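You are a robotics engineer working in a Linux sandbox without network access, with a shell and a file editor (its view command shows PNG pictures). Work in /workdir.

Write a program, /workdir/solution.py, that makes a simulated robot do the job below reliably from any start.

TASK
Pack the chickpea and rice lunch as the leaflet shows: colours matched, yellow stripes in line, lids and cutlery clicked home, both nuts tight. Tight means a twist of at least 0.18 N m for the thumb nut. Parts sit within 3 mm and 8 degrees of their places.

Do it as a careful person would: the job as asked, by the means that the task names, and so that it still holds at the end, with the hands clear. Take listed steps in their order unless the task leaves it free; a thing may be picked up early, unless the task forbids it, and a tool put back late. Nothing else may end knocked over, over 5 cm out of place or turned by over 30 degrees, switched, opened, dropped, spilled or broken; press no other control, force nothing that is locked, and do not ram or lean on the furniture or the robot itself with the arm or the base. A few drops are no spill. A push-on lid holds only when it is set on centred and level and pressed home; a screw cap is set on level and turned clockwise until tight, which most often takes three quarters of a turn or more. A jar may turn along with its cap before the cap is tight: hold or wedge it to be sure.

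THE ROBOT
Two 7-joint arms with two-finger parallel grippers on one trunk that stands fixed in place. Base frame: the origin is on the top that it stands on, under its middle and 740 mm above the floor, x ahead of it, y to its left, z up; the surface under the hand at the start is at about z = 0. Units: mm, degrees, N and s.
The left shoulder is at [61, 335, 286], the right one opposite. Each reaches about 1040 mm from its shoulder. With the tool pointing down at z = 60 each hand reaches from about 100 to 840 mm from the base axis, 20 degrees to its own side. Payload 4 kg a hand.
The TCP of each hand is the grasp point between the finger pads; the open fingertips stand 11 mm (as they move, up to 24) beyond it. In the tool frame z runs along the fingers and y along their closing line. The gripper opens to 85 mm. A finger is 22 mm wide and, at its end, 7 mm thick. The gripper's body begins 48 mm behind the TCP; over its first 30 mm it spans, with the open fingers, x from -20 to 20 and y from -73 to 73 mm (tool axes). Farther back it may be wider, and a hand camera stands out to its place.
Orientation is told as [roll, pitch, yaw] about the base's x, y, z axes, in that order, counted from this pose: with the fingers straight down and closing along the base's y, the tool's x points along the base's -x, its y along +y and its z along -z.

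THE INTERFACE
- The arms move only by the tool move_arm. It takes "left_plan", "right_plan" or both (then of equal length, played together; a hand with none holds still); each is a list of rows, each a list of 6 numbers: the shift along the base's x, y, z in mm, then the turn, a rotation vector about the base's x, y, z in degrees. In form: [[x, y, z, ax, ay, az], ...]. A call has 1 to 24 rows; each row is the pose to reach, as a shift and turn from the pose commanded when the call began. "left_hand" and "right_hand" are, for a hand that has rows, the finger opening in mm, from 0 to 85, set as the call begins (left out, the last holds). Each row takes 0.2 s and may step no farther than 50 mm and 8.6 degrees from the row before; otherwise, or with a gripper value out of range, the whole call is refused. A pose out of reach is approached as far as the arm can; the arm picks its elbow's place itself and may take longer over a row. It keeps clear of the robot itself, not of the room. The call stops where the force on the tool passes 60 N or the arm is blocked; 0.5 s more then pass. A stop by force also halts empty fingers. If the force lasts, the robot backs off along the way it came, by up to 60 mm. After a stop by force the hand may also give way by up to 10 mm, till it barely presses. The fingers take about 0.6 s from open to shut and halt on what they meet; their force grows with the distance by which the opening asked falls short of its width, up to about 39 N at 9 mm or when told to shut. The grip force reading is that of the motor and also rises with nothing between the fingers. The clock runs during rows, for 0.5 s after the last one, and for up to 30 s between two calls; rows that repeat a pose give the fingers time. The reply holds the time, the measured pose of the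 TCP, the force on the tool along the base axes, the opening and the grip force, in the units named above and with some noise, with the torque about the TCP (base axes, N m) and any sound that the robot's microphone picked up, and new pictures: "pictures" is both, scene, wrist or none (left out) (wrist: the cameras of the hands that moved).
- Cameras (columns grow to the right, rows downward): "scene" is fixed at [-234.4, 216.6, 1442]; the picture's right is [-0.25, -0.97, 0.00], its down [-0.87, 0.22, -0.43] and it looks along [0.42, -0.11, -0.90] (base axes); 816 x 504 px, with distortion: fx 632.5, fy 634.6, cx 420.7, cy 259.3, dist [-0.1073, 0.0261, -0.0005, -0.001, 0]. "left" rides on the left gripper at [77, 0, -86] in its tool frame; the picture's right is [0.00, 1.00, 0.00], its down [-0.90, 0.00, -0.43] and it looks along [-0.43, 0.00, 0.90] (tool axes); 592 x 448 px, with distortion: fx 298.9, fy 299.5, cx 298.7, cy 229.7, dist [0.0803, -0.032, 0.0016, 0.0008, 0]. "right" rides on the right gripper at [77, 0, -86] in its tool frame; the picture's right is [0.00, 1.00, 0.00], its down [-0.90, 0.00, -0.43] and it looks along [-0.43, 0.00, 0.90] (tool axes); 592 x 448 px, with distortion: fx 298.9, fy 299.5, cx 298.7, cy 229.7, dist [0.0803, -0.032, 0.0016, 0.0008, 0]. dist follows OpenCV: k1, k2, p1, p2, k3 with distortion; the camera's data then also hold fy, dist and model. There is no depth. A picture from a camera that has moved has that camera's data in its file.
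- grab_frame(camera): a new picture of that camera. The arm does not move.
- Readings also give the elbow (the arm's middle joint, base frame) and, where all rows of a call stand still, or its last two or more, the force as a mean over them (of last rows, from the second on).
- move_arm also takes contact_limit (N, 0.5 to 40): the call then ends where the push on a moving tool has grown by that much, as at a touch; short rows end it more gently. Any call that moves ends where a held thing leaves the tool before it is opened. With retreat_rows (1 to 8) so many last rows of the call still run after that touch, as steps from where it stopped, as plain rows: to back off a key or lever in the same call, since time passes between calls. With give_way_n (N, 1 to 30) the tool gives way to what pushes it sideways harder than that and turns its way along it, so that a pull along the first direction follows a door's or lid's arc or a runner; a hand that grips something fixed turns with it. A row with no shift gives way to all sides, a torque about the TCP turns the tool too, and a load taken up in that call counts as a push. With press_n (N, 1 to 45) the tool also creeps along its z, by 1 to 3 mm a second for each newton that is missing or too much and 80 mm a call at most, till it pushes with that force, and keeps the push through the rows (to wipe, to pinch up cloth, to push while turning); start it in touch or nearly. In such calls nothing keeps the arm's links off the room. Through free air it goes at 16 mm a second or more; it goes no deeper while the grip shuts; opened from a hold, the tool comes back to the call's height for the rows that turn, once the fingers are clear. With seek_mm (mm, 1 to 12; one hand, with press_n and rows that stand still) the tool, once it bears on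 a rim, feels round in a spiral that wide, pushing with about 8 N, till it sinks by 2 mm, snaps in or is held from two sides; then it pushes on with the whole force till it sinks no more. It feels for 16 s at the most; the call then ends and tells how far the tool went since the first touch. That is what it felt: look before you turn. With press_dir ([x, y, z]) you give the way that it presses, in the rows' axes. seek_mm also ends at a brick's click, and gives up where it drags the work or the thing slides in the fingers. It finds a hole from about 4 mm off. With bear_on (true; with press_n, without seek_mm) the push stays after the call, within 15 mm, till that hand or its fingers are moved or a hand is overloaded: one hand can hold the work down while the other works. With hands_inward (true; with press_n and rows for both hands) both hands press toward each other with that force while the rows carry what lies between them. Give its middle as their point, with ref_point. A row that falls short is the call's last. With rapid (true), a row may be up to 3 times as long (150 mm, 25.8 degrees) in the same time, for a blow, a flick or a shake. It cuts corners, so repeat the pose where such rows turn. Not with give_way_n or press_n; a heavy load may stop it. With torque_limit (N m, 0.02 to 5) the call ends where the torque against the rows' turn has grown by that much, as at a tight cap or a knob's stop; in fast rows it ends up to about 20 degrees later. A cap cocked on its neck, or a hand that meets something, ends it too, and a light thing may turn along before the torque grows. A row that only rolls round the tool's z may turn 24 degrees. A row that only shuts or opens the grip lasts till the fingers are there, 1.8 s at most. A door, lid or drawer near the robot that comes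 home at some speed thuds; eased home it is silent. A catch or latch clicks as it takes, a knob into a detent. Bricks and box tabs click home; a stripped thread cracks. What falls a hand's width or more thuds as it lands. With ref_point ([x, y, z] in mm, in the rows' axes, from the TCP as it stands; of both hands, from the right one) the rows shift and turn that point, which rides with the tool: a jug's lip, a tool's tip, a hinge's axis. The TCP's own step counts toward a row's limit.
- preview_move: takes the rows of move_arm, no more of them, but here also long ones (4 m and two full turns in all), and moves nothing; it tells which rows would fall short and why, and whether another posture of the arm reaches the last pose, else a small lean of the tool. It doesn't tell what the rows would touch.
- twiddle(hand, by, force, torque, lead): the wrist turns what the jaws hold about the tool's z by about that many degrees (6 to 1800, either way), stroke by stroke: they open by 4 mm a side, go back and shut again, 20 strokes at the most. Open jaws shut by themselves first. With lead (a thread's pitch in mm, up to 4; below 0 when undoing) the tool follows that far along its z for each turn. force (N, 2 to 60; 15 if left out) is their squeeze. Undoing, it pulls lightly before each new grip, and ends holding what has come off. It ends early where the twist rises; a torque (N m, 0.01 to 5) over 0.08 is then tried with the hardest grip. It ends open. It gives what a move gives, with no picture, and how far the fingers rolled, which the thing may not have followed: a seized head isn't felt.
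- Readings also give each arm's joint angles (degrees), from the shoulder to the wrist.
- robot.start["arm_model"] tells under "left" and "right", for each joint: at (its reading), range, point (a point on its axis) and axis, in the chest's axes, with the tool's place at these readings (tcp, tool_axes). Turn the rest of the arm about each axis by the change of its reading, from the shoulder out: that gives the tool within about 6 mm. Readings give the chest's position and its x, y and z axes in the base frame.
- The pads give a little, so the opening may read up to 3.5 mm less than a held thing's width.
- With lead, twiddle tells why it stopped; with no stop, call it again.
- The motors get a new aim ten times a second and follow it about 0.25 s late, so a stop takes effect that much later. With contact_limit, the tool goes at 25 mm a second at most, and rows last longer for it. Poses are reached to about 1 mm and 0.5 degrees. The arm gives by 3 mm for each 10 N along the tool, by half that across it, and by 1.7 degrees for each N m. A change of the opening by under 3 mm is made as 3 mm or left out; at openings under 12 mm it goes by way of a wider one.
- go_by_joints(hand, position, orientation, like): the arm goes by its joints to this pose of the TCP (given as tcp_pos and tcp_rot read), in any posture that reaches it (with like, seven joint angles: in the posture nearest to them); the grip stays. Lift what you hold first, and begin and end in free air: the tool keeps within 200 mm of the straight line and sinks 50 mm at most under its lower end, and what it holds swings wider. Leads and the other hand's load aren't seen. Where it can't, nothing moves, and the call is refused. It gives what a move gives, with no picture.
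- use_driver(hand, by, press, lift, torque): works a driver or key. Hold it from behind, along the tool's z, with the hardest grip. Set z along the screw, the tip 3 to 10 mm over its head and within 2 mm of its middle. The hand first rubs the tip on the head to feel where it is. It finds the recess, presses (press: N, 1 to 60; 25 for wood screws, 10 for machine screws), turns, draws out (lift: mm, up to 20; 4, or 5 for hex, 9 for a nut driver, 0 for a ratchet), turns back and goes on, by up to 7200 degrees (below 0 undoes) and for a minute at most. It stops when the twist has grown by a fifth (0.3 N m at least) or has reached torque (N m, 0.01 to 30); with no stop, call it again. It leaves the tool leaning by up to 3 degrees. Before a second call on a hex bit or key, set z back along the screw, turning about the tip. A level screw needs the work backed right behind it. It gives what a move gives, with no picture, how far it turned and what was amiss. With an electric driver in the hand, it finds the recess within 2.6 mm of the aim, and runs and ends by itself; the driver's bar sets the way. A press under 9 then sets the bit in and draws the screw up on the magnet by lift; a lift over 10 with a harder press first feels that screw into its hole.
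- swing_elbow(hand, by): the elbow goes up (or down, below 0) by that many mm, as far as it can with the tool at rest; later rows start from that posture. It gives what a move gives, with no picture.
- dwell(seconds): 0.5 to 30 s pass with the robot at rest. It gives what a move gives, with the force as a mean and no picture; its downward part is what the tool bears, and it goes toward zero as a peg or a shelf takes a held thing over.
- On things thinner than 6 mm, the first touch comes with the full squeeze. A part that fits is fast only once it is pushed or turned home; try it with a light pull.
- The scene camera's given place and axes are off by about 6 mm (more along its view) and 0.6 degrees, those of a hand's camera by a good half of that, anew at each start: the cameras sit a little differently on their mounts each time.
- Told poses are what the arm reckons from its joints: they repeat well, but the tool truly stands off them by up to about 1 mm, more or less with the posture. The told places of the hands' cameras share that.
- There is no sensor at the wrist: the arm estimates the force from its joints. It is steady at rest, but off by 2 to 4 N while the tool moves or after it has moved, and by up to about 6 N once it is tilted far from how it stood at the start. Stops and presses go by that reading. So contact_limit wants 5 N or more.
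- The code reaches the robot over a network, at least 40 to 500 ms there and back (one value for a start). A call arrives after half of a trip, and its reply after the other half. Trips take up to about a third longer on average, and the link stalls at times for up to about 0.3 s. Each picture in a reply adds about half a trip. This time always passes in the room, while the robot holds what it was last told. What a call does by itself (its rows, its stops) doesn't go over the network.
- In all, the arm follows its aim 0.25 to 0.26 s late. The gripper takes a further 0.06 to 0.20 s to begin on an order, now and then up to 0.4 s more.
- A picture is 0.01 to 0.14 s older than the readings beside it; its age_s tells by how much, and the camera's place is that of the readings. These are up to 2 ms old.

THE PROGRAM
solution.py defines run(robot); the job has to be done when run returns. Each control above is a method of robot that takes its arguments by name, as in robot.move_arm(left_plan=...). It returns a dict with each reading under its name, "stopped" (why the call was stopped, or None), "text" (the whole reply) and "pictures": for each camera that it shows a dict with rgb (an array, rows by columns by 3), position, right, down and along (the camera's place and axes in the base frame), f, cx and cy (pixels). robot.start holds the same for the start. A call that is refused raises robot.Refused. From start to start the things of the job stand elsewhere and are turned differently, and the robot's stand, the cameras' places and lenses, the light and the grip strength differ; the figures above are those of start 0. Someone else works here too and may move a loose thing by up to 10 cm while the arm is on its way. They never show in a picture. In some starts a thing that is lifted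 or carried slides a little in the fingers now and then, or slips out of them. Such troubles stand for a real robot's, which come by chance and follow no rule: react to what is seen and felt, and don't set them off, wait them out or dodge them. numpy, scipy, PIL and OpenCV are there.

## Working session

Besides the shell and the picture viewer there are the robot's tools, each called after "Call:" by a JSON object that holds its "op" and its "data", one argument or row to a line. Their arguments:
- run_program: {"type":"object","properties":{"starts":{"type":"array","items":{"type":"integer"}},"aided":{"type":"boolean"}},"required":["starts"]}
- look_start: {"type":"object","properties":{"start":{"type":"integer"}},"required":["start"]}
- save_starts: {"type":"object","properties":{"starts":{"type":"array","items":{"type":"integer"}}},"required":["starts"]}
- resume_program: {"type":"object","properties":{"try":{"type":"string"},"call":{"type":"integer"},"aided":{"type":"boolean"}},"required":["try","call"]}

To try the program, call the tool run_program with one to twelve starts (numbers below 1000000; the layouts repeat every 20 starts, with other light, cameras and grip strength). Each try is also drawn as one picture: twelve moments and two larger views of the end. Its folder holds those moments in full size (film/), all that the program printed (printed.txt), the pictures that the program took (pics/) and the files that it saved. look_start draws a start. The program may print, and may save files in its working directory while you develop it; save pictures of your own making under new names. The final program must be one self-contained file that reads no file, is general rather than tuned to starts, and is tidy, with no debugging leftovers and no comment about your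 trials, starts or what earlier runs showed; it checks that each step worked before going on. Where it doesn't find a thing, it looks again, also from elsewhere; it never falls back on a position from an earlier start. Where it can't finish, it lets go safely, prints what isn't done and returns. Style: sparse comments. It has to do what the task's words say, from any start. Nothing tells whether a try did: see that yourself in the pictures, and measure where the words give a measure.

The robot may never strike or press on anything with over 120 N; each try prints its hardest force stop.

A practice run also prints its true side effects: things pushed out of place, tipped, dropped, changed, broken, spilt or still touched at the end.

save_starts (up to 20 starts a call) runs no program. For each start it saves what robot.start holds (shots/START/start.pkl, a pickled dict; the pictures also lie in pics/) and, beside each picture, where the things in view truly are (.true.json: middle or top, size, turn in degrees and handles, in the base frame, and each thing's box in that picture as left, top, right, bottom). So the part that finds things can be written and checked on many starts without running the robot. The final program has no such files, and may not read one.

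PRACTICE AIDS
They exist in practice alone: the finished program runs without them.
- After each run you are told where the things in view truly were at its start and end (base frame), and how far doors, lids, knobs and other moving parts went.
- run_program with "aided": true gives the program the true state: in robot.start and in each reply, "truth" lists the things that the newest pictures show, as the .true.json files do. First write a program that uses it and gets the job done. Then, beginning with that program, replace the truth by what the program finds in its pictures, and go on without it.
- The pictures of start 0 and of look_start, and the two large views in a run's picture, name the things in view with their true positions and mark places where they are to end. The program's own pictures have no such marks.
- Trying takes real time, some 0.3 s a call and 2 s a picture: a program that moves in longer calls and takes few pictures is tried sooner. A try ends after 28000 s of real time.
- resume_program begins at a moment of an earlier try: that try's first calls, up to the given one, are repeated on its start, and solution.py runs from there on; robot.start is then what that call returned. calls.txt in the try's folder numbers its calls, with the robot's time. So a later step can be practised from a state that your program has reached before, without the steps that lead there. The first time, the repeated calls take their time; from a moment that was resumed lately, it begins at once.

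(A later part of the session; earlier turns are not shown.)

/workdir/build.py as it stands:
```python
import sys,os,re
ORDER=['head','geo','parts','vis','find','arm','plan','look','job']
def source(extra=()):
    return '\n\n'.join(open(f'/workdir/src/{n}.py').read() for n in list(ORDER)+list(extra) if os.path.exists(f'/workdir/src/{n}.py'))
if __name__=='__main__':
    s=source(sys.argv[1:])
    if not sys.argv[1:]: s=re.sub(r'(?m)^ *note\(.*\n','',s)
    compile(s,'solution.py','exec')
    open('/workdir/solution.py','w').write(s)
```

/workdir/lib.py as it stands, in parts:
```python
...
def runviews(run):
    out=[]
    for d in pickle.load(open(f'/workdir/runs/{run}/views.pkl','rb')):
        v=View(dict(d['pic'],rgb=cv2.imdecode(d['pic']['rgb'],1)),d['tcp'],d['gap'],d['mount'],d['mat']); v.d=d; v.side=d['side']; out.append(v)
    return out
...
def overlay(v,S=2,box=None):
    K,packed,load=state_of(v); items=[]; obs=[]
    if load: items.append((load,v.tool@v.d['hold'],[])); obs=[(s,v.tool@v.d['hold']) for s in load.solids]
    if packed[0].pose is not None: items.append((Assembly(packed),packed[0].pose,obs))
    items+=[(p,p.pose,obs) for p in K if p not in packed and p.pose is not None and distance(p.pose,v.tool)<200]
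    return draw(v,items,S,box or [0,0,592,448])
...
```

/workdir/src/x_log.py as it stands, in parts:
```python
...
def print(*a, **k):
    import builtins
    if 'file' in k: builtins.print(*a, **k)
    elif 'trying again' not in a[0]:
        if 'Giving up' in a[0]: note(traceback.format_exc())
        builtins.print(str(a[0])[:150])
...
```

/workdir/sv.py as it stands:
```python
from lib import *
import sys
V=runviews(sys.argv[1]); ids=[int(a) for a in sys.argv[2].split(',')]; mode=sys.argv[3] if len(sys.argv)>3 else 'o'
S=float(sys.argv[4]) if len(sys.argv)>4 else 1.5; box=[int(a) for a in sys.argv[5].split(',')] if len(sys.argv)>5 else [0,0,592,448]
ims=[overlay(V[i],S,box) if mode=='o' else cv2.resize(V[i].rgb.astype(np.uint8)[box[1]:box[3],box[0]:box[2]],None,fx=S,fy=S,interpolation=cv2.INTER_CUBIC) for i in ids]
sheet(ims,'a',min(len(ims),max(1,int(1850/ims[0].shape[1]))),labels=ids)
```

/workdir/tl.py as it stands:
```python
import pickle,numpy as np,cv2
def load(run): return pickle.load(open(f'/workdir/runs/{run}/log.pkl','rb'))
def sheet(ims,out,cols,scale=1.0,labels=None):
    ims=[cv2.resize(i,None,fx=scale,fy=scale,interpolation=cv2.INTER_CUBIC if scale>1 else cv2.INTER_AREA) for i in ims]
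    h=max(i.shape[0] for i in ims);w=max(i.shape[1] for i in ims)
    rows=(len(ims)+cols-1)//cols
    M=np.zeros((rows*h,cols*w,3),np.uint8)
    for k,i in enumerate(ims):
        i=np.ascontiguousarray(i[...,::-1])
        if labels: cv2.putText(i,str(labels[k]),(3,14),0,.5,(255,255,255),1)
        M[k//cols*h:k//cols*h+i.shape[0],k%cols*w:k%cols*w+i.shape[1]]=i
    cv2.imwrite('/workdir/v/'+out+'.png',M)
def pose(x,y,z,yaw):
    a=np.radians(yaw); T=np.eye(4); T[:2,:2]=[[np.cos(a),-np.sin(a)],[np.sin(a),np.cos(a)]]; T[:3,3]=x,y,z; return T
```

Call:
{"op": "run_program", "data": {
  "starts": [0,1,2,3,5,7]
}}

```text
start 0: the program ran to its end; ended at 993 s after 407 calls; force stops 0; side effects: none; picture: runs/035_start0/film.png
truly, at the start (base frame, mm): deep lunch tier middle [473.0, 60.0, 70.0], turned -90.0 degrees; rice tub middle [333.0, 495.0, 29.0], turned -30.0 degrees; chickpea tub middle [536.0, 249.0, 29.0], turned 96.0 degrees; shallow lunch tier middle [535.0, 394.0, 28.0], turned -166.0 degrees; cilantro pot middle [380.0, -239.0, 21.0], turned 98.0 degrees; lemon pot middle [321.0, -27.0, 21.0], turned 116.0 degrees; yogurt pot middle [369.0, -338.0, 21.0], turned -103.0 degrees; chili pot middle [375.0, 99.0, 21.0], turned 12.0 degrees; lunch box cover middle [475.0, -240.0, 24.0], turned -90.0 degrees; rice tub lid middle [202.0, 119.0, 12.0], turned 46.0 degrees; chickpea tub lid middle [218.0, 320.0, 12.0], turned -121.0 degrees; green pot cap middle [276.0, -160.0, 12.0], turned 37.0 degrees; yellow pot cap middle [178.0, -234.0, 10.0], turned 119.0 degrees; blue pot cap middle [281.0, -397.0, 9.0], turned 151.0 degrees; orange pot cap middle [183.0, -133.0, 10.0], turned -23.0 degrees; lunch spoon middle [210.0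, -7.0, 12.0], turned 165.0 degrees
truly, at the end (base frame, mm): deep lunch tier middle [473.0, 60.0, 70.0], turned -90.0 degrees; rice tub middle [333.0, 495.0, 29.0], turned -30.0 degrees; chickpea tub middle [555.0, 225.0, 29.0], turned 30.0 degrees; shallow lunch tier middle [535.0, 394.0, 28.0], turned -166.0 degrees; cilantro pot middle [380.0, -100.0, 21.0], turned -135.0 degrees; lemon pot middle [321.0, -27.0, 21.0], turned 116.0 degrees; yogurt pot middle [369.0, -338.0, 21.0], turned -102.0 degrees; chili pot middle [375.0, 99.0, 21.0], turned 12.0 degrees; lunch box cover middle [475.0, -240.0, 24.0], turned -90.0 degrees; rice tub lid middle [202.0, 119.0, 12.0], turned 46.0 degrees; chickpea tub lid middle [218.0, 320.0, 12.0], turned -121.0 degrees; green pot cap middle [276.0, -160.0, 12.0], turned 37.0 degrees; yellow pot cap middle [178.0, -234.0, 10.0], turned 119.0 degrees; blue pot cap middle [330.0, -327.0, 12.0], turned 72.0 degrees; orange pot cap middle [183.0, -133.0, 10.0], turned -23.0 degrees; lunch spoon middle [210.0, -7.0, 12.0], turned 165.0 degrees
The lunch is packed.

start 1: the program ran to its end; ended at 775 s after 338 calls; force stops 0; side effects: none; picture: runs/035_start1/film.png
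truly, at the start (base frame, mm): deep lunch tier middle [473.0, 160.0, 70.0], turned -90.0 degrees; rice tub middle [305.0, 622.0, 27.0], turned 156.0 degrees; chickpea tub middle [237.0, 468.0, 29.0], turned -83.0 degrees; shallow lunch tier middle [549.0, 442.0, 28.0], turned -6.0 degrees; cilantro pot middle [260.0, -62.0, 21.0], turned -76.0 degrees; lemon pot middle [284.0, 270.0, 21.0], turned 123.0 degrees; yogurt pot middle [177.0, -68.0, 19.0], turned -69.0 degrees; chili pot middle [276.0, -171.0, 21.0], turned 41.0 degrees; lunch box cover middle [473.0, -154.0, 24.0], turned -90.0 degrees; rice tub lid middle [197.0, 85.0, 12.0], turned -87.0 degrees; chickpea tub lid middle [305.0, 373.0, 12.0], turned -92.0 degrees; green pot cap middle [364.0, 156.0, 12.0], turned -91.0 degrees; yellow pot cap middle [207.0, -135.0, 12.0], turned 165.0 degrees; blue pot cap middle [194.0, 16.0, 12.0], turned -173.0 degrees; orange pot cap middle [339.0, -244.0, 12.0], turned 34.0 degrees; lunch spoon middle [208.0, 178.0, 12.0], turned 7.0 degrees
truly, at the end (base frame, mm): deep lunch tier middle [473.0, 160.0, 70.0], turned -90.0 degrees; rice tub middle [357.0, -2.0, 55.0], turned 30.0 degrees; chickpea tub middle [237.0, 468.0, 29.0], turned -83.0 degrees; shallow lunch tier middle [549.0, 442.0, 28.0], turned -6.0 degrees; cilantro pot middle [280.0, -75.0, 21.0], turned -36.0 degrees; lemon pot middle [284.0, 270.0, 21.0], turned 123.0 degrees; yogurt pot middle [177.0, -68.0, 19.0], turned -69.0 degrees; chili pot middle [276.0, -171.0, 21.0], turned 41.0 degrees; lunch box cover middle [473.0, -154.0, 24.0], turned -90.0 degrees; rice tub lid middle [197.0, 85.0, 12.0], turned -87.0 degrees; chickpea tub lid middle [305.0, 373.0, 12.0], turned -92.0 degrees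; green pot cap middle [364.0, 156.0, 12.0], turned -91.0 degrees; yellow pot cap middle [207.0, -135.0, 12.0], turned 165.0 degrees; blue pot cap middle [194.0, 16.0, 12.0], turned -173.0 degrees; orange pot cap middle [355.0, -181.0, 12.0], turned 31.0 degrees; lunch spoon middle [208.0, 178.0, 12.0], turned 7.0 degrees
The lunch is packed.

start 2: the program ran to its end; ended at 1065 s after 463 calls; force stops 0; side effects: none; picture: runs/035_start2/film.png
truly, at the start (base frame, mm): deep lunch tier middle [473.0, 160.0, 70.0], turned -90.0 degrees; rice tub middle [342.0, 559.0, 29.0], turned -124.0 degrees; chickpea tub middle [195.0, 458.0, 29.0], turned 15.0 degrees; shallow lunch tier middle [499.0, 439.0, 28.0], turned -99.0 degrees; cilantro pot middle [359.0, -62.0, 21.0], turned 23.0 degrees; lemon pot middle [367.0, 141.0, 21.0], turned 82.0 degrees; yogurt pot middle [278.0, -135.0, 21.0], turned 153.0 degrees; chili pot middle [275.0, -293.0, 18.0], turned 86.0 degrees; lunch box cover middle [475.0, -140.0, 24.0], turned -90.0 degrees; rice tub lid middle [187.0, 354.0, 12.0], turned 90.0 degrees; chickpea tub lid middle [242.0, 268.0, 12.0], turned -106.0 degrees; green pot cap middle [178.0, -198.0, 10.0], turned -149.0 degrees; yellow pot cap middle [337.0, -249.0, 12.0], turned -25.0 degrees; blue pot cap middle [198.0, -275.0, 10.0], turned 153.0 degrees; orange pot cap middle [264.0, -11.0, 12.0], turned 9.0 degrees; lunch spoon middle [220.0, 183.0, 12.0], turned -168.0 degrees
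truly, at the end (base frame, mm): deep lunch tier middle [473.0, 160.0, 70.0], turned -90.0 degrees; rice tub middle [331.0, 501.0, 55.0], turned 120.0 degrees; chickpea tub middle [195.0, 458.0, 29.0], turned 15.0 degrees; shallow lunch tier middle [499.0, 439.0, 28.0], turned -99.0 degrees; cilantro pot middle [356.0, -126.0, 21.0], turned 137.0 degrees; lemon pot middle [367.0, 141.0, 21.0], turned 82.0 degrees; yogurt pot middle [277.0, -134.0, 21.0], turned 151.0 degrees; chili pot middle [275.0, -293.0, 18.0], turned 86.0 degrees; lunch box cover middle [475.0, -140.0, 24.0], turned -90.0 degrees; rice tub lid middle [187.0, 354.0, 12.0], turned 90.0 degrees; chickpea tub lid middle [242.0, 268.0, 12.0], turned -106.0 degrees; green pot cap middle [178.0, -198.0, 10.0], turned -149.0 degrees; yellow pot cap middle [339.0, 1.0, 12.0], turned -42.0 degrees; blue pot cap middle [198.0, -275.0, 10.0], turned 153.0 degrees; orange pot cap middle [264.0, -11.0, 12.0], turned 9.0 degrees; lunch spoon middle [220.0, 183.0, 12.0], turned -168.0 degrees
The lunch is packed.

start 3: the program ran to its end; ended at 978 s after 472 calls; force stops 0; side effects: none; picture: runs/035_start3/film.png
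truly, at the start (base frame, mm): deep lunch tier middle [473.0, 160.0, 70.0], turned -90.0 degrees; rice tub middle [277.0, 572.0, 29.0], turned -121.0 degrees; chickpea tub middle [181.0, 373.0, 28.0], turned 54.0 degrees; shallow lunch tier middle [556.0, 509.0, 28.0], turned 171.0 degrees; cilantro pot middle [226.0, -156.0, 21.0], turned -174.0 degrees; lemon pot middle [383.0, 187.0, 21.0], turned 0.0 degrees; yogurt pot middle [344.0, -267.0, 21.0], turned -176.0 degrees; chili pot middle [182.0, 175.0, 19.0], turned -3.0 degrees; lunch box cover middle [475.0, -140.0, 24.0], turned -90.0 degrees; rice tub lid middle [305.0, 285.0, 12.0], turned -92.0 degrees; chickpea tub lid middle [305.0, 373.0, 12.0], turned -92.0 degrees; green pot cap middle [249.0, 29.0, 12.0], turned -173.0 degrees; yellow pot cap middle [184.0, -272.0, 9.0], turned -82.0 degrees; blue pot cap middle [318.0, -81.0, 12.0], turned 118.0 degrees; orange pot cap middle [187.0, -80.0, 11.0], turned 74.0 degrees; lunch spoon middle [259.0, 163.0, 12.0], turned 90.0 degrees
truly, at the end (base frame, mm): deep lunch tier middle [473.0, 160.0, 70.0], turned -90.0 degrees; rice tub middle [553.0, 323.0, 55.0], turned 150.0 degrees; chickpea tub middle [181.0, 373.0, 28.0], turned 54.0 degrees; shallow lunch tier middle [556.0, 509.0, 28.0], turned 171.0 degrees; cilantro pot middle [226.0, -156.0, 21.0], turned -174.0 degrees; lemon pot middle [355.0, 25.0, 21.0], turned 137.0 degrees; yogurt pot middle [344.0, -267.0, 21.0], turned -176.0 degrees; chili pot middle [182.0, 175.0, 19.0], turned -3.0 degrees; lunch box cover middle [475.0, -140.0, 24.0], turned -90.0 degrees; rice tub lid middle [305.0, 285.0, 12.0], turned -92.0 degrees; chickpea tub lid middle [305.0, 373.0, 12.0], turned -92.0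 degrees; green pot cap middle [249.0, 29.0, 12.0], turned -173.0 degrees; yellow pot cap middle [184.0, -272.0, 9.0], turned -82.0 degrees; blue pot cap middle [328.0, -180.0, 12.0], turned -129.0 degrees; orange pot cap middle [187.0, -80.0, 11.0], turned 74.0 degrees; lunch spoon middle [259.0, 163.0, 12.0], turned 90.0 degrees
The lunch is packed.

start 5: the program ran to its end; ended at 874 s after 401 calls; force stops 0; side effects: none; picture: runs/035_start5/film.png
truly, at the start (base frame, mm): deep lunch tier middle [473.0, 160.0, 70.0], turned -90.0 degrees; rice tub middle [238.0, 605.0, 28.0], turned 106.0 degrees; chickpea tub middle [267.0, 495.0, 29.0], turned 57.0 degrees; shallow lunch tier middle [500.0, 428.0, 28.0], turned -178.0 degrees; cilantro pot middle [404.0, -17.0, 21.0], turned 102.0 degrees; lemon pot middle [262.0, 159.0, 21.0], turned -7.0 degrees; yogurt pot middle [178.0, -240.0, 19.0], turned 178.0 degrees; chili pot middle [177.0, 221.0, 19.0], turned -137.0 degrees; lunch box cover middle [451.0, -195.0, 24.0], turned -81.0 degrees; rice tub lid middle [305.0, 285.0, 12.0], turned -92.0 degrees; chickpea tub lid middle [305.0, 373.0, 12.0], turned -92.0 degrees; green pot cap middle [308.0, -58.0, 12.0], turned 168.0 degrees; yellow pot cap middle [331.0, -287.0, 10.0], turned -8.0 degrees; blue pot cap middle [225.0, -87.0, 12.0], turned 31.0 degrees; orange pot cap middle [243.0, -302.0, 6.0], turned -166.0 degrees; lunch spoon middle [186.0, 21.0, 11.0], turned -38.0 degrees
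truly, at the end (base frame, mm): deep lunch tier middle [473.0, 160.0, 70.0], turned -90.0 degrees; rice tub middle [238.0, 605.0, 28.0], turned 106.0 degrees; chickpea tub middle [255.0, -175.0, 29.0], turned 150.0 degrees; shallow lunch tier middle [500.0, 428.0, 28.0], turned -178.0 degrees; cilantro pot middle [380.0, 1.0, 21.0], turned 54.0 degrees; lemon pot middle [262.0, 159.0, 21.0], turned -7.0 degrees; yogurt pot middle [178.0, -240.0, 19.0], turned 178.0 degrees; chili pot middle [177.0, 221.0, 19.0], turned -137.0 degrees; lunch box cover middle [451.0, -195.0, 24.0], turned -81.0 degrees; rice tub lid middle [305.0, 285.0, 12.0], turned -92.0 degrees; chickpea tub lid middle [305.0, 373.0, 12.0], turned -92.0 degrees; green pot cap middle [308.0, -58.0, 12.0], turned 168.0 degrees; yellow pot cap middle [480.0, -38.0, 12.0], turned -69.0 degrees; blue pot cap middle [225.0, -87.0, 12.0], turned 31.0 degrees; orange pot cap middle [243.0, -302.0, 6.0], turned -166.0 degrees; lunch spoon middle [186.0, 21.0, 11.0], turned -38.0 degrees
The lunch is packed.

start 7: the program ran to its end; ended at 824 s after 412 calls; force stops 0; side effects: none; picture: runs/035_start7/film.png
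truly, at the start (base frame, mm): deep lunch tier middle [473.0, 160.0, 70.0], turned -90.0 degrees; rice tub middle [281.0, 596.0, 29.0], turned -89.0 degrees; chickpea tub middle [311.0, 430.0, 29.0], turned 175.0 degrees; shallow lunch tier middle [533.0, 461.0, 28.0], turned -67.0 degrees; cilantro pot middle [335.0, -120.0, 21.0], turned -15.0 degrees; lemon pot middle [403.0, -302.0, 15.0], turned 153.0 degrees; yogurt pot middle [335.0, -266.0, 21.0], turned 3.0 degrees; chili pot middle [201.0, 74.0, 21.0], turned 148.0 degrees; lunch box cover middle [475.0, -140.0, 24.0], turned -90.0 degrees; rice tub lid middle [345.0, 316.0, 12.0], turned -102.0 degrees; chickpea tub lid middle [179.0, 392.0, 11.0], turned 100.0 degrees; green pot cap middle [311.0, -21.0, 12.0], turned -149.0 degrees; yellow pot cap middle [197.0, -250.0, 12.0], turned -104.0 degrees; blue pot cap middle [174.0, -59.0, 9.0], turned 52.0 degrees; orange pot cap middle [278.0, -184.0, 12.0], turned 75.0 degrees; lunch spoon middle [255.0, 141.0, 12.0], turned -90.0 degrees
truly, at the end (base frame, mm): deep lunch tier middle [473.0, 160.0, 70.0], turned -90.0 degrees; rice tub middle [281.0, 596.0, 29.0], turned -89.0 degrees; chickpea tub middle [255.0, -126.0, 29.0], turned -180.0 degrees; shallow lunch tier middle [533.0, 461.0, 28.0], turned -67.0 degrees; cilantro pot middle [375.0, -65.0, 21.0], turned -15.0 degrees; lemon pot middle [359.0, -201.0, 21.0], turned -140.0 degrees; yogurt pot middle [335.0, -266.0, 21.0], turned 3.0 degrees; chili pot middle [201.0, 74.0, 21.0], turned 148.0 degrees; lunch box cover middle [475.0, -140.0, 24.0], turned -90.0 degrees; rice tub lid middle [345.0, 316.0, 12.0], turned -102.0 degrees; chickpea tub lid middle [179.0, 392.0, 11.0], turned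 100.0 degrees; green pot cap middle [311.0, -21.0, 12.0], turned -149.0 degrees; yellow pot cap middle [197.0, -250.0, 12.0], turned -104.0 degrees; blue pot cap middle [174.0, -59.0, 9.0], turned 52.0 degrees; orange pot cap middle [380.0, 25.0, 12.0], turned -109.0 degrees; lunch spoon middle [255.0, 141.0, 12.0], turned -90.0 degrees
The lunch is packed.
```

```bash
cd /workdir; for s in 0 1 2 3 5 7; do echo "--- $s"; grep -E "#####|TIPPED|SEEN|TROUBLE|RELOC|NO GRIP|blocked|Trace" runs/035_start$s/log.txt | sed -E 's/\(([-0-9.]+) ([-0-9.]+) ([-0-9.]+)\)/<\1 \2 \3>/; s/-?0\.00/0/g; s/1\.00/1/g; s/([0-9])\.[0-9]\b/\1/g' | awk '{if($1=="SEEN") printf("  => %s\n", substr($0,index($0,"<"))); else if($1=="TIPPED") printf("  %s", substr($0,index($0,"<"))); else print}' | cut -c1-130; done
```

```text
--- 0
##### PART blue cap down
TROUBLE the blue cap slipped out of the fingers
RELOCATED blue cap <0 0 1> [329 -326 3 y-1 t2]
##### END blue cap <0 0 1> [329 -326 3 y-1 t2]
##### PART green pot down
  <1 0 0> [355 -100 6 y-60 t0]  => <1 0 0> [355 -100 5 y120 t1]
  <0 0 -1> [380 -100 6 y150 t0]  => <0 0 -1> [381 -101 4 y-0 t2]
  <1 0 0> [380 -100 6 y-59 t0]  => <1 0 0> [379 -99 5 y121 t1]
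  <0 0 1> [380 -99 6 y120 t0]  => <0 0 1> [380 -100 4 y-1 t1]
##### END green pot <0 0 1> [380 -99 6 y120 t0]
##### PART nut down
  <1 0 0> [305 149 6 y-59 t0]  => <1 0 0> [309 147 6 y122 t1]
NO GRIP
  <0 0 1> [279 175 6 y-0 t0]  => <0 0 1> [279 176 6 y-0 t1]
##### END nut <0 0 1> [279 175 6 y-0 t0]
##### PART red tub long
  <1 0 0> [554 250 6 y-89 t0]  => <1 0 0> [555 249 5 y89 t0]
  <0 1 0> [555 249 6 y-0 t0]  => <0 -1 0> [555 248 3 y-0 t0]
  <1 0 0> [555 249 6 y-90 t0]  => <1 0 0> [556 249 4 y88 t0]
  <0 0 1> [555 225 6 y29 t0]  => <0 0 1> [555 224 2 y29 t0]
##### END red tub <0 0 1> [555 225 6 y29 t0]
--- 1
##### PART nut down
TROUBLE the nut is not between the fingers
RELOCATED nut <0 0 1> [547 313 4 y0 t0]
##### END nut <0 0 1> [547 313 4 y0 t0]
##### PART white tub down
  <1 0 0> [354 -0 6 y59 t0]  => <1 0 0> [355 0 3 y-120 t0]
  <0 0 -1> [355 -125 6 y90 t0]  => <0 0 -1> [355 -124 2 y89 t0]
  <1 0 0> [355 -0 6 y120 t0]  => <1 0 0> [357 -1 4 y120 t0]
TROUBLE the white tub is not where it was
RELOCATED white tub <1 0 0> [356 -1 5 y120 t0]
TROUBLE the white tub is not between the fingers
RELOCATED white tub <1 0 0> [356 -1 5 y120 t0]
##### END white tub <1 0 0> [356 -1 5 y120 t0]
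##### PART orange cap down
TROUBLE the orange cap is not where it was
RELOCATED orange cap <0 0 1> [353 -180 4 y-0 t1]
##### END orange cap <0 0 1> [353 -180 4 y-0 t1]
##### PART green pot down
  <1 0 0> [280 -74 6 y-60 t0]  => <1 0 0> [279 -74 5 y120 t2]
  <0 0 -1> [279 -74 6 y-60 t0]  => <0 0 -1> [278 -74 4 y4 t2]
  <1 0 0> [279 -74 6 y-59 t0]  => <1 0 0> [277 -75 4 y120 t1]
  <0 0 1> [279 -74 6 y30 t0]  => <0 0 1> [279 -74 3 y-4 t0]
##### END green pot <0 0 1> [279 -74 6 y30 t0]
--- 2
##### PART white tub long
  <1 0 0> [329 500 6 y-60 t0]  => <1 0 0> [329 500 3 y120 t0]
  <0 1 0> [329 474 6 y120 t0]  => <0 -1 0> [330 474 3 y119 t0]
  <1 0 0> [330 500 6 y-150 t0]  => <1 0 0> [331 501 4 y-150 t0]
TROUBLE the white tub is not between the fingers
RELOCATED white tub <0 -1 0> [294 564 5 y119 t1]
  <1 0 0> [330 500 6 y30 t0]  => <1 0 0> [330 501 4 y-150 t0]
##### END white tub <1 0 0> [330 500 6 y30 t0]
##### PART nut down
  <1 0 0> [281 99 6 y59 t0]  => <1 0 0> [284 102 3 y-119 t0]
  <0 0 -1> [280 99 6 y60 t0]  => <0 0 -1> [280 99 4 y-0 t0]
TROUBLE the nut slipped out of the fingers
RELOCATED nut <0 0 -1> [282 98 3 y0 t2]
TROUBLE the nut slipped out of the fingers
RELOCATED nut <0 0 -1> [293 72 6 y0 t0]
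  <1 0 0> [279 100 6 y-119 t0]  => <1 0 0> [272 96 5 y60 t4]
##### END nut <1 0 0> [279 100 6 y-119 t0]
##### PART yellow cap down
  <1 0 0> [354 24 6 y-120 t0]  => <0 0 1> [338 0 7 y0 t4]
NO GRIP
TROUBLE the yellow cap is not where it was
RELOCATED yellow cap <0 0 1> [338 0 7 y0 t6]
##### END yellow cap <0 0 1> [338 0 7 y0 t6]
##### PART green pot down
  <1 0 0> [330 -99 6 y30 t0]  => <1 0 0> [325 -92 2 y30 t1]
  <0 0 -1> [330 -200 6 y89 t0]  => <0 0 -1> [330 -198 3 y-3 t4]
  <1 0 0> [355 -100 6 y-0 t0]  => <1 0 0> [355 -97 4 y-1 t1]
  <0 0 1> [355 -125 6 y120 t0]  => <0 0 1> [355 -125 1 y-0 t2]
##### END green pot <0 0 1> [355 -125 6 y120 t0]
--- 3
##### PART nut down
  <1 0 0> [454 375 6 y120 t0]  => <1 0 0> [449 377 4 y-60 t2]
NO GRIP
TROUBLE the nut is not between the fingers
RELOCATED nut <1 0 0> [450 377 4 y-60 t0]
  <1 0 0> [455 374 6 y-149 t0]  => <1 0 0> [455 374 3 y-149 t1]
  <0 0 1> [480 375 6 y29 t0]  => <0 0 1> None
##### END nut <0 0 1> [480 375 6 y29 t0]
##### PART yellow pot down
  <1 0 0> [355 25 6 y-60 t0]  => <1 0 0> [355 25 5 y119 t0]
  <0 0 -1> [355 24 6 y-60 t0]  => <0 0 -1> [354 25 4 y0 t1]
  <1 0 0> [355 25 6 y-59 t0]  => <1 0 0> [353 23 5 y120 t0]
  <0 0 1> [355 25 6 y120 t0]  => <0 0 1> [355 24 0 y3 t0]
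##### END yellow pot <0 0 1> [355 25 6 y120 t0]
##### PART white tub long
  <1 0 0> [355 499 6 y120 t0]  => <1 0 0> [356 500 4 y-59 t0]
  <0 1 0> [555 349 6 y-89 t0]  => <0 -1 0> [554 349 3 y89 t0]
  <1 0 0> [554 324 6 y179 t0]  => <1 0 0> [555 325 4 y-0 t0]
  <1 0 0> [554 324 6 y59 t0]  => <1 0 0> [553 322 3 y-120 t0]
TROUBLE the white tub is not where it was
RELOCATED white tub <1 0 0> [553 322 3 y-120 t0]
##### END white tub <1 0 0> [553 322 3 y-120 t0]
##### PART blue cap down
  <1 0 0> [304 -75 6 y59 t0]  => <0 0 1> [321 -50 2 y-0 t4]
  <0 0 -1> [329 -150 6 y89 t0]  => <0 0 1> [328 -179 5 y0 t5]
TROUBLE the blue cap is not where it was
RELOCATED blue cap <0 0 1> [328 -179 5 y0 t2]
##### END blue cap <0 0 1> [328 -179 5 y0 t2]
--- 5
##### PART nut down
  <1 0 0> [305 -175 6 y60 t0]  => <1 0 0> [310 -173 4 y-118 t0]
NO GRIP
TROUBLE the nut slipped out of the fingers
RELOCATED nut <1 0 0> [316 -171 4 y-119 t0]
TROUBLE the nut slipped out of the fingers
RELOCATED nut <1 0 0> [322 -190 3 y-137 t0]
TROUBLE the nut slipped out of the fingers
RELOCATED nut <1 0 0> [324 -188 6 y-143 t2]
##### END nut <1 0 0> [324 -188 6 y-143 t2]
##### PART yellow cap down
  <1 0 0> [505 -25 6 y-150 t0]  => <0 0 1> [479 -39 6 y1 t4]
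NO GRIP
TROUBLE the yellow cap is not where it was
RELOCATED yellow cap <0 0 1> [479 -39 6 y-0 t2]
##### END yellow cap <0 0 1> [479 -39 6 y-0 t2]
##### PART green pot down
  <1 0 0> [380 0 6 y-150 t0]  => <1 0 0> [380 1 4 y30 t1]
NO GRIP
  <0 0 1> [380 0 6 y-60 t0]  => <0 0 1> [380 0 3 y-2 t1]
##### END green pot <0 0 1> [380 0 6 y-60 t0]
##### PART red tub long
  <1 0 0> [305 499 6 y30 t0]  => <1 0 0> [303 499 3 y-150 t0]
  <0 1 0> [555 274 6 y120 t0]  => <0 -1 0> [555 274 4 y119 t0]
  <1 0 0> [555 300 6 y30 t0]  => <1 0 0> [553 298 3 y31 t0]
  <0 0 1> [254 -175 6 y149 t0]  => <0 0 1> [253 -175 2 y149 t0]
##### END red tub <0 0 1> [254 -175 6 y149 t0]
--- 7
##### PART orange cap down
  <1 0 0> [380 25 6 y-150 t0]  => <1 0 0> [381 23 5 y30 t1]
NO GRIP
  <0 0 1> [379 24 6 y-179 t0]  => <0 0 1> [379 25 5 y-0 t2]
##### END orange cap <0 0 1> [379 24 6 y-179 t0]
##### PART red tub long
  <1 0 0> [280 250 6 y-30 t0]  => <1 0 0> [280 250 5 y-29 t0]
  <0 1 0> [255 -124 6 y-89 t0]  => <0 -1 0> [253 -121 4 y89 t0]
  <1 0 0> [279 -199 6 y29 t0]  => <0 0 -1> [339 -168 3 y26 t0]
TROUBLE the red tub is not where it was
RELOCATED red tub <0 0 -1> [339 -168 3 y25 t0]
  <0 0 -1> [254 -125 6 y89 t0]  => <0 0 -1> [254 -126 2 y90 t0]
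##### END red tub <0 0 -1> [254 -125 6 y89 t0]
##### PART nut down
TROUBLE the right arm cannot get there
TROUBLE the right arm cannot get there
TROUBLE the right arm cannot get there
  <1 0 0> [404 400 6 y120 t0]  => <1 0 0> [406 406 4 y-58 t1]
NO GRIP
  <0 0 1> [404 400 6 y90 t0]  => <0 0 1> [404 399 3 y0 t0]
##### END nut <0 0 1> [404 400 6 y90 t0]
##### PART yellow pot down
TROUBLE the right arm cannot get there
TROUBLE the right arm cannot get there
TROUBLE the right arm cannot get there
TROUBLE the right arm cannot get there
TROUBLE the right arm cannot get there
TROUBLE the right arm cannot get there
TROUBLE the right arm cannot get there
TROUBLE the right arm cannot get there
TROUBLE the right arm cannot get there
TROUBLE the right arm cannot get there
  <1 0 0> [355 -199 6 y-90 t0]  => <1 0 0> [353 -198 5 y89 t0]
  <0 0 1> [355 -199 6 y59 t0]  => <0 0 1> [358 -200 1 y1 t0]
##### END yellow pot <0 0 1> [355 -199 6 y59 t0]
```

```bash
cd /workdir; f(){ grep -vE "^  view" | cut -c1-190; }; grep -n "" runs/035_start5/log.txt | sed -n '/PART nut/,/END nut/p' | cut -c1-175 | tail -42; echo; sed -n '/PART yellow pot/,/TIPPED/p' runs/035_start7/log.txt | cut -c1-170 | head -24
```

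```text
59:located nut [316.3 -171.8 4.2 y-119.0 t0.6]
60:RELOCATED nut (1.00 0.00 0.00) [316.3 -171.8 4.2 y-119.0 t0.6]
61:===== nut 5.00 left [-5.2 0.0 29.0 y180.0 t0.0] 0.00 False
62:  view 38 call 131 left [340.6 -127.3 142.7 y61.2 t0.6] (-0.13 0.22 0.01) [50, 40, -13, 81, 9, 59, 54]
63:  view 39 call 133 left [314.7 -175.0 92.8 y60.8 t0.6] (0.03 0.07 -0.10) [57, 47, -11, 77, 9, 57, 50]
64:measure nut [317.2 -170.7 6.3 y-119.4 t3.5] 0.57 [316.8 -171.4 6.0 y-119.1 t0.0] 0.51 True
65:  view 40 call 139 left [326.2 -154.7 31.8 y60.7 t49.9] (-0.17 -0.43 -0.04) [6, 71, -51, 100, -7, 20, 97]
66:before [-0.7 0.2 -0.0 y-0.4 t0.0] 0.58 False 0.46
67:grip nut 24.80 24.80 [-1.8, -0.4, -0.9]
68:  view 41 call 140 left [326.1 -154.7 31.8 y60.7 t49.9] (-0.27 -0.43 -0.04) [6, 71, -51, 100, -7, 20, 97]
69:held (-0.81 0.11 -0.41)
70:put down nut [321.3 -165.7 32.2 y30.0 t49.9]
71:  call 144 move_arm stopped in row 6 (left hand): the held thing left the tool; the commanded pose is now the measured one []
72:TROUBLE the nut slipped out of the fingers
73:  view 42 call 146 left [304.6 -176.7 269.6 y45.7 t0.2] (-0.05 -0.20 -0.20) [73, 37, 18, 62, -11, 82, 77]
74:  view 43 call 149 left [304.7 -176.2 270.1 y-174.5 t0.4] (0.00 0.05 0.05) [87, 42, 51, 63, -32, 88, -49]
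75:located nut [322.2 -190.0 3.9 y-137.0 t0.0]
76:RELOCATED nut (1.00 0.00 0.00) [322.2 -190.0 3.9 y-137.0 t0.0]
77:===== nut 5.00 left [5.2 0.0 29.0 y-0.0 t0.0] 0.00 False
78:  view 44 call 152 left [285.0 -224.4 142.4 y-137.2 t0.3] (-0.28 -0.10 -0.25) [81, 49, 28, 66, -22, 70, -97]
79:  view 45 call 154 left [325.1 -186.3 93.3 y-136.8 t0.4] (-0.10 0.18 0.28) [76, 49, 26, 75, -23, 61, -90]
80:measure nut [320.9 -191.0 4.6 y-136.7 t4.5] 0.68 [322.3 -189.8 6.0 y-136.9 t0.0] 0.63 True
81:  view 46 call 160 left [318.4 -193.4 34.8 y-136.8 t0.4] (-0.16 -0.08 -0.19) [76, 55, 24, 75, -24, 55, -90]
82:before [0.3 0.2 -0.0 y-0.1 t0.0] 0.40 False 0.26
83:grip nut 24.80 24.80 [0.0, -0.7, 0.8]
84:  view 47 call 161 left [318.5 -193.5 35.0 y-136.8 t0.4] (-0.06 -0.18 0.01) [76, 55, 24, 75, -24, 55, -90]
85:held (-0.14 0.21 0.01)
86:put down nut [310.0 -175.2 35.0 y0.1 t0.2]
87:  call 164 move_arm stopped in row 6 (left hand): the held thing left the tool; the commanded pose is now the measured one []
88:TROUBLE the nut slipped out of the fingers
89:  view 48 call 167 left [360.0 520.2 329.7 y59.9 t0.3] (0.00 0.10 -0.15) [-36, 6, -4, 96, 0, 78, 152]
90:  view 49 call 169 left [569.8 389.8 330.2 y60.1 t0.1] (-0.10 -0.10 0.10) [-11, 28, -8, 65, 4, 87, 124]
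91:  view 50 call 171 left [329.6 290.4 330.3 y60.1 t0.2] (-0.20 0.20 0.15) [-6, -4, -13, 106, -1, 78, 114]
92:  view 51 call 173 left [330.1 59.3 330.0 y60.1 t0.2] (0.05 -0.35 0.00) [20, 12, -31, 90, 6, 79, 69]
93:  view 52 call 175 left [569.6 140.4 329.8 y60.0 t0.1] (-0.20 0.20 -0.10) [9, 35, -24, 56, 14, 91, 91]
94:  view 53 call 181 right [330.6 -320.1 329.7 y-60.4 t0.1] (0.30 -0.05 -0.15) [-13, -5, -14, 107, -1, 78, 120]
95:  view 54 call 183 right [570.3 -239.6 329.6 y-60.4 t0.0] (0.15 0.20 -0.20) [1, 30, -16, 63, 8, 88, 104]
96:  view 55 call 185 right [550.3 -10.7 329.7 y-59.9 t0.1] (0.15 -0.35 -0.15) [27, 41, -17, 43, 11, 96, 82]
97:  view 56 call 187 right [330.0 -100.7 329.8 y-59.9 t0.1] (0.00 -0.35 -0.10) [21, 7, -22, 95, 3, 78, 77]
98:located nut [324.0 -188.3 6.5 y-143.4 t2.8]
99:RELOCATED nut (1.00 0.00 0.00) [324.0 -188.3 6.5 y-143.4 t2.8]
100:##### END nut (1.00 0.00 0.00) [324.0 -188.3 6.5 y-143.4 t2.8]

##### PART yellow pot down
===== yellow pot 4.14 right [7.4 -4.3 29.2 y150.0 t35.0] 0.00 False
  view 81 call 326 right [381.4 -290.1 159.2 y146.1 t33.6] (-0.02 -0.08 0.41) [143, -42, 136, 100, 7, 75, -42]
  view 82 call 328 right [416.0 -309.5 79.0 y145.6 t34.2] (0.09 0.27 -0.13) [146, -53, 141, 95, 12, 71, -41]
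measure yellow pot [404.2 -302.3 0.6 y-3.2 t1.0] 0.67 [403.3 -301.8 0.0 y-1.8 t0.0] 0.64 False
  view 83 call 335 right [405.2 -310.4 30.3 y101.7 t34.3] (-0.24 0.00 0.34) [134, -50, 150, 116, -10, 39, -48]
before [-1.3 1.8 0.0 y0.1 t0.0] 0.58 False 0.42
grip yellow pot 37.40 30.00 [-3.8, -1.3, -1.2]
  view 84 call 336 right [405.2 -310.4 30.4 y101.7 t34.3] (-0.24 0.00 0.44) [134, -50, 150, 116, -10, 39, -48]
held (-0.68 0.09 0.35)
put down yellow pot [254.9 235.9 34.1 y-90.0 t55.0]
TROUBLE the right arm cannot get there
put down yellow pot [254.9 235.9 34.1 y-90.0 t55.0]
TROUBLE the right arm cannot get there
put down yellow pot [297.8 212.8 34.1 y-120.0 t55.0]
TROUBLE the right arm cannot get there
put down yellow pot [297.8 212.8 34.1 y-120.0 t55.0]
TROUBLE the right arm cannot get there
put down yellow pot [272.8 237.8 34.1 y-120.0 t55.0]
TROUBLE the right arm cannot get there
put down yellow pot [272.8 237.8 34.1 y-120.0 t55.0]
TROUBLE the right arm cannot get there
put down yellow pot [312.0 212.7 34.1 y-60.0 t55.0]
TROUBLE the right arm cannot get there
```

```bash
cd /workdir; export OMP_NUM_THREADS=1 OPENBLAS_NUM_THREADS=1; for s in 0 2 5; do grep -B6 "slipped out" runs/035_start$s/log.txt | grep -E "grip|call .*stopped|put down|view" | cut -c1-110; echo; done; grep -A12 "^164 " runs/035_start5/replies.txt | cut -c1-260 | head -14; grep -h "^grip nut" runs/034_start12*/log.txt | awk '{printf "%s/%s ",$3,$4}'; python3 sv.py 035_start5 40,41,46,47 r 2 200,200,400,400
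```

```text
grip blue cap 43.70 39.00 [-0.9, -1.0, -1.5]
  view 29 call 90 left [277.0 -387.0 29.9 y104.1 t45.4] (-0.47 0.12 0.27) [64, 59, -16, 88, -34, -16, 48]
put down blue cap [295.8 -265.8 41.1 y-150.2 t35.0]
  call 93 move_arm stopped in row 12 (left hand): the held thing left the tool; the commanded pose is now the 

grip nut 25.70 27.80 [0.5, -2.6, -0.2]
  view 70 call 262 left [272.2 90.5 34.6 y48.3 t34.9] (0.10 -0.03 0.65) [64, 46, -16, 119, 51, 54, 10]
put down nut [315.6 92.3 31.7 y60.0 t55.1]
  call 265 move_arm stopped in row 5 (left hand): the held thing left the tool; the commanded pose is now the 
grip nut 25.70 27.70 [-2.5, 2.1, -0.4]
  view 76 call 281 left [273.2 89.4 34.4 y42.1 t35.1] (-0.76 -0.38 0.46) [56, 48, -30, 121, 62, 61, 3]
put down nut [315.3 92.2 32.6 y59.8 t54.9]
  call 284 move_arm stopped in row 6 (left hand): the held thing left the tool; the commanded pose is now the 

grip nut 25.20 24.70 [-1.2, -0.5, -1.6]
  view 35 call 119 left [318.3 -159.3 31.1 y62.2 t54.9] (0.10 -0.06 0.34) [30, 59, -8, 102, -79, 48, 155]
put down nut [310.8 -164.5 33.9 y-120.0 t35.1]
  call 122 move_arm stopped in row 4 (left hand): the held thing left the tool; the commanded pose is now the 
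grip nut 24.80 24.80 [-1.8, -0.4, -0.9]
  view 41 call 140 left [326.1 -154.7 31.8 y60.7 t49.9] (-0.27 -0.43 -0.04) [6, 71, -51, 100, -7, 20, 97]
put down nut [321.3 -165.7 32.2 y30.0 t49.9]
  call 144 move_arm stopped in row 6 (left hand): the held thing left the tool; the commanded pose is now the 
grip nut 24.80 24.80 [0.0, -0.7, 0.8]
  view 47 call 161 left [318.5 -193.5 35.0 y-136.8 t0.4] (-0.06 -0.18 0.01) [76, 55, 24, 75, -24, 55, -90]
put down nut [310.0 -175.2 35.0 y0.1 t0.2]
  call 164 move_arm stopped in row 6 (left hand): the held thing left the tool; the commanded pose is now the 

164 move_arm {} => t: 351.7
left_tcp_pos: [318.8, -192.6, 95.4]
left_tcp_rot: [0.0, 0.0, -149.2]
left_force: [-0.1, 0.6, -0.5]
left_moment: [-0.04, 0.02, 0.03]
left_finger_gap: 0.0
left_grip_force: 14.6
left_joint angles: [75.0, 49.2, 22.6, 73.4, -19.4, 61.1, -80.9]
left_elbow: [148.0, 22.0, 559.1]
right_tcp_pos: [90.4, -790.2, 379.6]
right_tcp_rot: [0.2, -0.1, 119.7]
right_force: [1.5, 0.7, 1.1]
right_moment: [-0.04, 0.29, 0.02]
26.90/41.90 26.90/42.40 25.20/42.00 27.30/41.80 26.80/37.00 25.90/37.00 25.60/36.70 25.50/25.70 26.90/26.20 26.30/25.50 26.80/31.70 26.80/31.70 24.90/31.70 26.90/29.90 26.50/29.80 24.80/29.50 26.80/32.90 25.20/33.00 26.80/33.10 26.80/32.60 26.40/32.60 27.20/32.70 26.90/32.90 26.90/32.90 25.60/32.50 
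```

View /workdir/v/a.png

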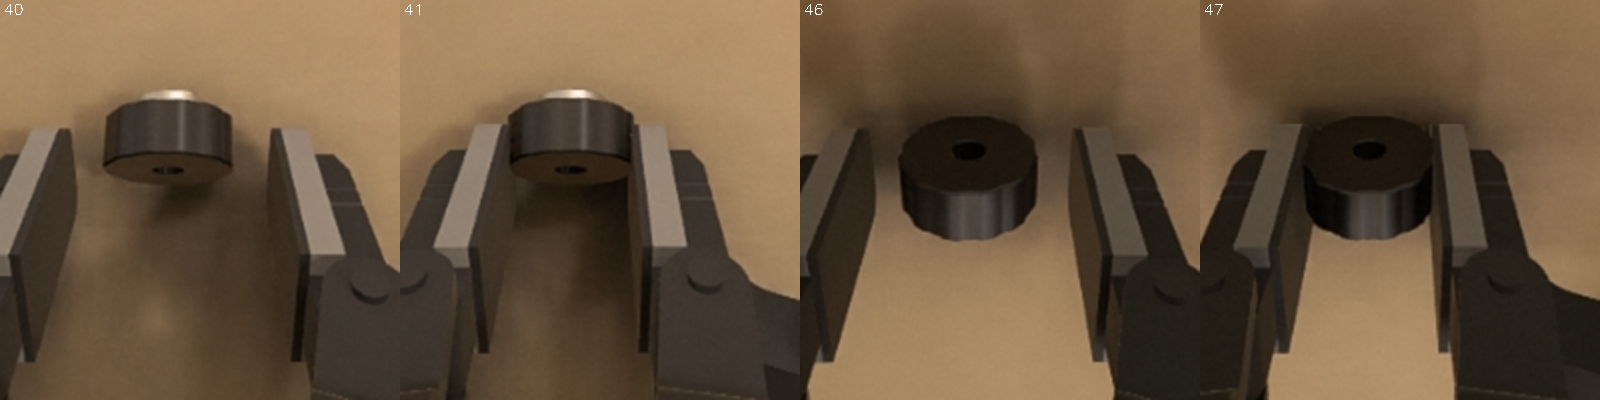

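```bash
cd /workdir; export OMP_NUM_THREADS=1 OPENBLAS_NUM_THREADS=1; python3 - <<'E'
import glob,numpy as np
for f in sorted(glob.glob('runs/03[0145]_start*/log.txt')):
    J=np.array([eval(l[l.rindex('['):]) for l in open(f) if l.startswith('  view')])
    k=(abs(J[:,2])>100)|(abs(J[:,0])>125)
    if k.any(): print(f.split('/')[1],k.sum(),len(J),J[k][0],J[k][-1])
E
grep -E "view (6[0-9]|7[0-9]) " runs/035_start7/log.txt | cut -c1-140 | sed -E 's/\(.*\)//'; grep -B4 -E "TROUBLE the white tub" runs/035_start[123]/log.txt | cut -c12-150 | sed -E 's/\(.*\).*//'
```

```text
035_start7 11 95 [131 -11  75 116  12  67  57] [ 133  -26   86  111 -153  -73   79]
  view 60 call 221 right [284.4 -199.3 270.1 y-78.7 t0.1]  [151, 9, 133, 119, -7, 68, 86]
  view 61 call 228 left [275.7 -199.4 143.7 y-153.6 t12.0]  [78, 45, 8, 71, 6, 67, -101]
  view 62 call 230 left [323.6 -176.5 105.2 y-154.6 t12.2]  [73, 47, 8, 75, 7, 60, -96]
  view 63 call 237 left [314.9 -180.4 46.3 y25.3 t11.8]  [52, 57, -34, 77, 46, 63, 56]
  view 64 call 238 left [314.7 -180.3 46.7 y25.3 t11.8]  [52, 57, -34, 77, 46, 63, 56]
  view 65 call 248 left [254.5 -124.9 270.1 y42.9 t0.3]  [54, 29, -22, 78, 10, 75, 62]
  view 66 call 251 left [254.8 -124.5 270.6 y-177.2 t0.3]  [73, 27, 10, 78, -5, 75, -66]
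  view 67 call 265 left [158.7 240.8 159.7 y133.1 t30.7]  [47, 16, -4, 131, 5, 64, -9]
  view 68 call 267 left [191.2 204.0 82.8 y132.6 t31.1]  [47, 33, -4, 126, 7, 52, -10]
  view 69 call 273 left [189.9 216.2 30.4 y174.9 t28.3]  [26, 39, 1, 134, -16, 36, -5]
  view 70 call 274 left [190.1 216.5 31.7 y174.8 t28.3]  [26, 38, 1, 134, -15, 36, -6]
  view 71 call 285 left [404.7 400.0 270.1 y120.8 t0.3]  [-13, 9, -1, 104, 0, 67, 71]
  view 72 call 288 left [404.4 399.7 269.4 y-99.5 t0.1]  [0, 8, 13, 105, -2, 67, -66]
  view 73 call 291 left [381.4 440.0 104.0 y120.3 t55.1]  [-103, 81, -77, 118, 32, 45, 77]
  view 74 call 294 left [401.7 414.4 99.5 y122.3 t55.1]  [-65, 46, -12, 123, -55, 53, 162]
  view 75 call 300 left [398.8 419.5 30.2 y122.3 t55.1]  [-72, 59, -22, 120, -50, 41, 164]
  view 76 call 301 left [398.8 419.5 30.2 y122.3 t55.1]  [-72, 59, -22, 120, -50, 41, 164]
  view 77 call 312 left [404.7 399.8 270.5 y120.5 t0.2]  [0, 8, 14, 105, -2, 67, 73]
  view 78 call 315 left [404.3 400.0 269.3 y-99.1 t0.2]  [15, 9, 32, 106, -5, 67, -63]
  view 79 call 318 left [405.3 444.7 143.2 y90.3 t0.2]  [-26, 21, -10, 116, 5, 44, 103]
art1/log.txt-===== white tub 0.20 right [8.9 -0.0 89.0 y180.0 t35.0] 0.00 False
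art1/log.txt-  view 51 call 184 right [370.4 -25.2 230.8 y-60.0 t34.9] 
art1/log.txt-  view 52 call 186 right [346.3 14.0 149.3 y-59.2 t35.0] 
art1/log.txt-measure white tub [355.5 -0.2 6.0 y121.0 t1.6] 0.43 [355.7 -0.9 6.0 y120.7 t0.0] 0.45 True
art1/log.txt:TROUBLE the white tub is not where it was

art1/log.txt-  view 56 call 198 right [353.6 3.6 156.1 y120.6 t54.7] 
art1/log.txt-measure white tub [352.6 4.5 3.7 y120.6 t3.9] 0.85 [359.1 -6.1 6.0 y121.4 t0.0] 0.33 True
art1/log.txt-  view 57 call 204 right [349.3 11.1 89.2 y120.5 t46.3] 
art1/log.txt-before [-1.0 -0.1 0.0 y-0.4 t0.0] 0.17 False 0.67
art1/log.txt:TROUBLE the white tub is not between the fingers

art2/log.txt-  view 45 call 163 left [347.2 509.6 147.3 y-150.1 t39.9] 
art2/log.txt-measure white tub [329.7 499.6 5.3 y-150.0 t1.5] 0.59 [331.9 500.9 6.0 y-149.5 t0.0] 0.52 True
art2/log.txt-  view 46 call 169 left [340.8 506.1 93.8 y-149.5 t40.0] 
art2/log.txt-before [1.9 0.3 0.0 y0.5 t0.0] 0.27 False 0.15
art2/log.txt:TROUBLE the white tub is not between the fingers

art3/log.txt-===== white tub 0.00 left [8.9 -0.0 89.0 y180.0 t35.0] 0.00 False
art3/log.txt-  view 101 call 395 left [540.2 300.1 230.6 y-119.9 t34.8] 
art3/log.txt-  view 102 call 397 left [562.6 339.1 148.8 y-120.0 t35.0] 
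art3/log.txt-measure white tub [552.5 322.9 5.2 y60.0 t1.0] 0.47 [552.7 322.3 6.0 y60.1 t0.0] 0.44 True
art3/log.txt:TROUBLE the white tub is not where it was
```

```bash
cd /workdir; export OMP_NUM_THREADS=1 OPENBLAS_NUM_THREADS=1; cat > t46.py <<'E'
from lib import *
import sys
ims=[]
for a in sys.argv[2:]:
    st,ids=a.split(':'); V=runviews(f'{sys.argv[1]}_start{st}')
    ims+=[overlay(V[int(i)],0.78) for i in ids.split(',')]
sheet(ims,'a',4)
E
python3 t46.py 035 1:51,52,56,57 2:45,46 3:101,102
```

```text
(no output)
```

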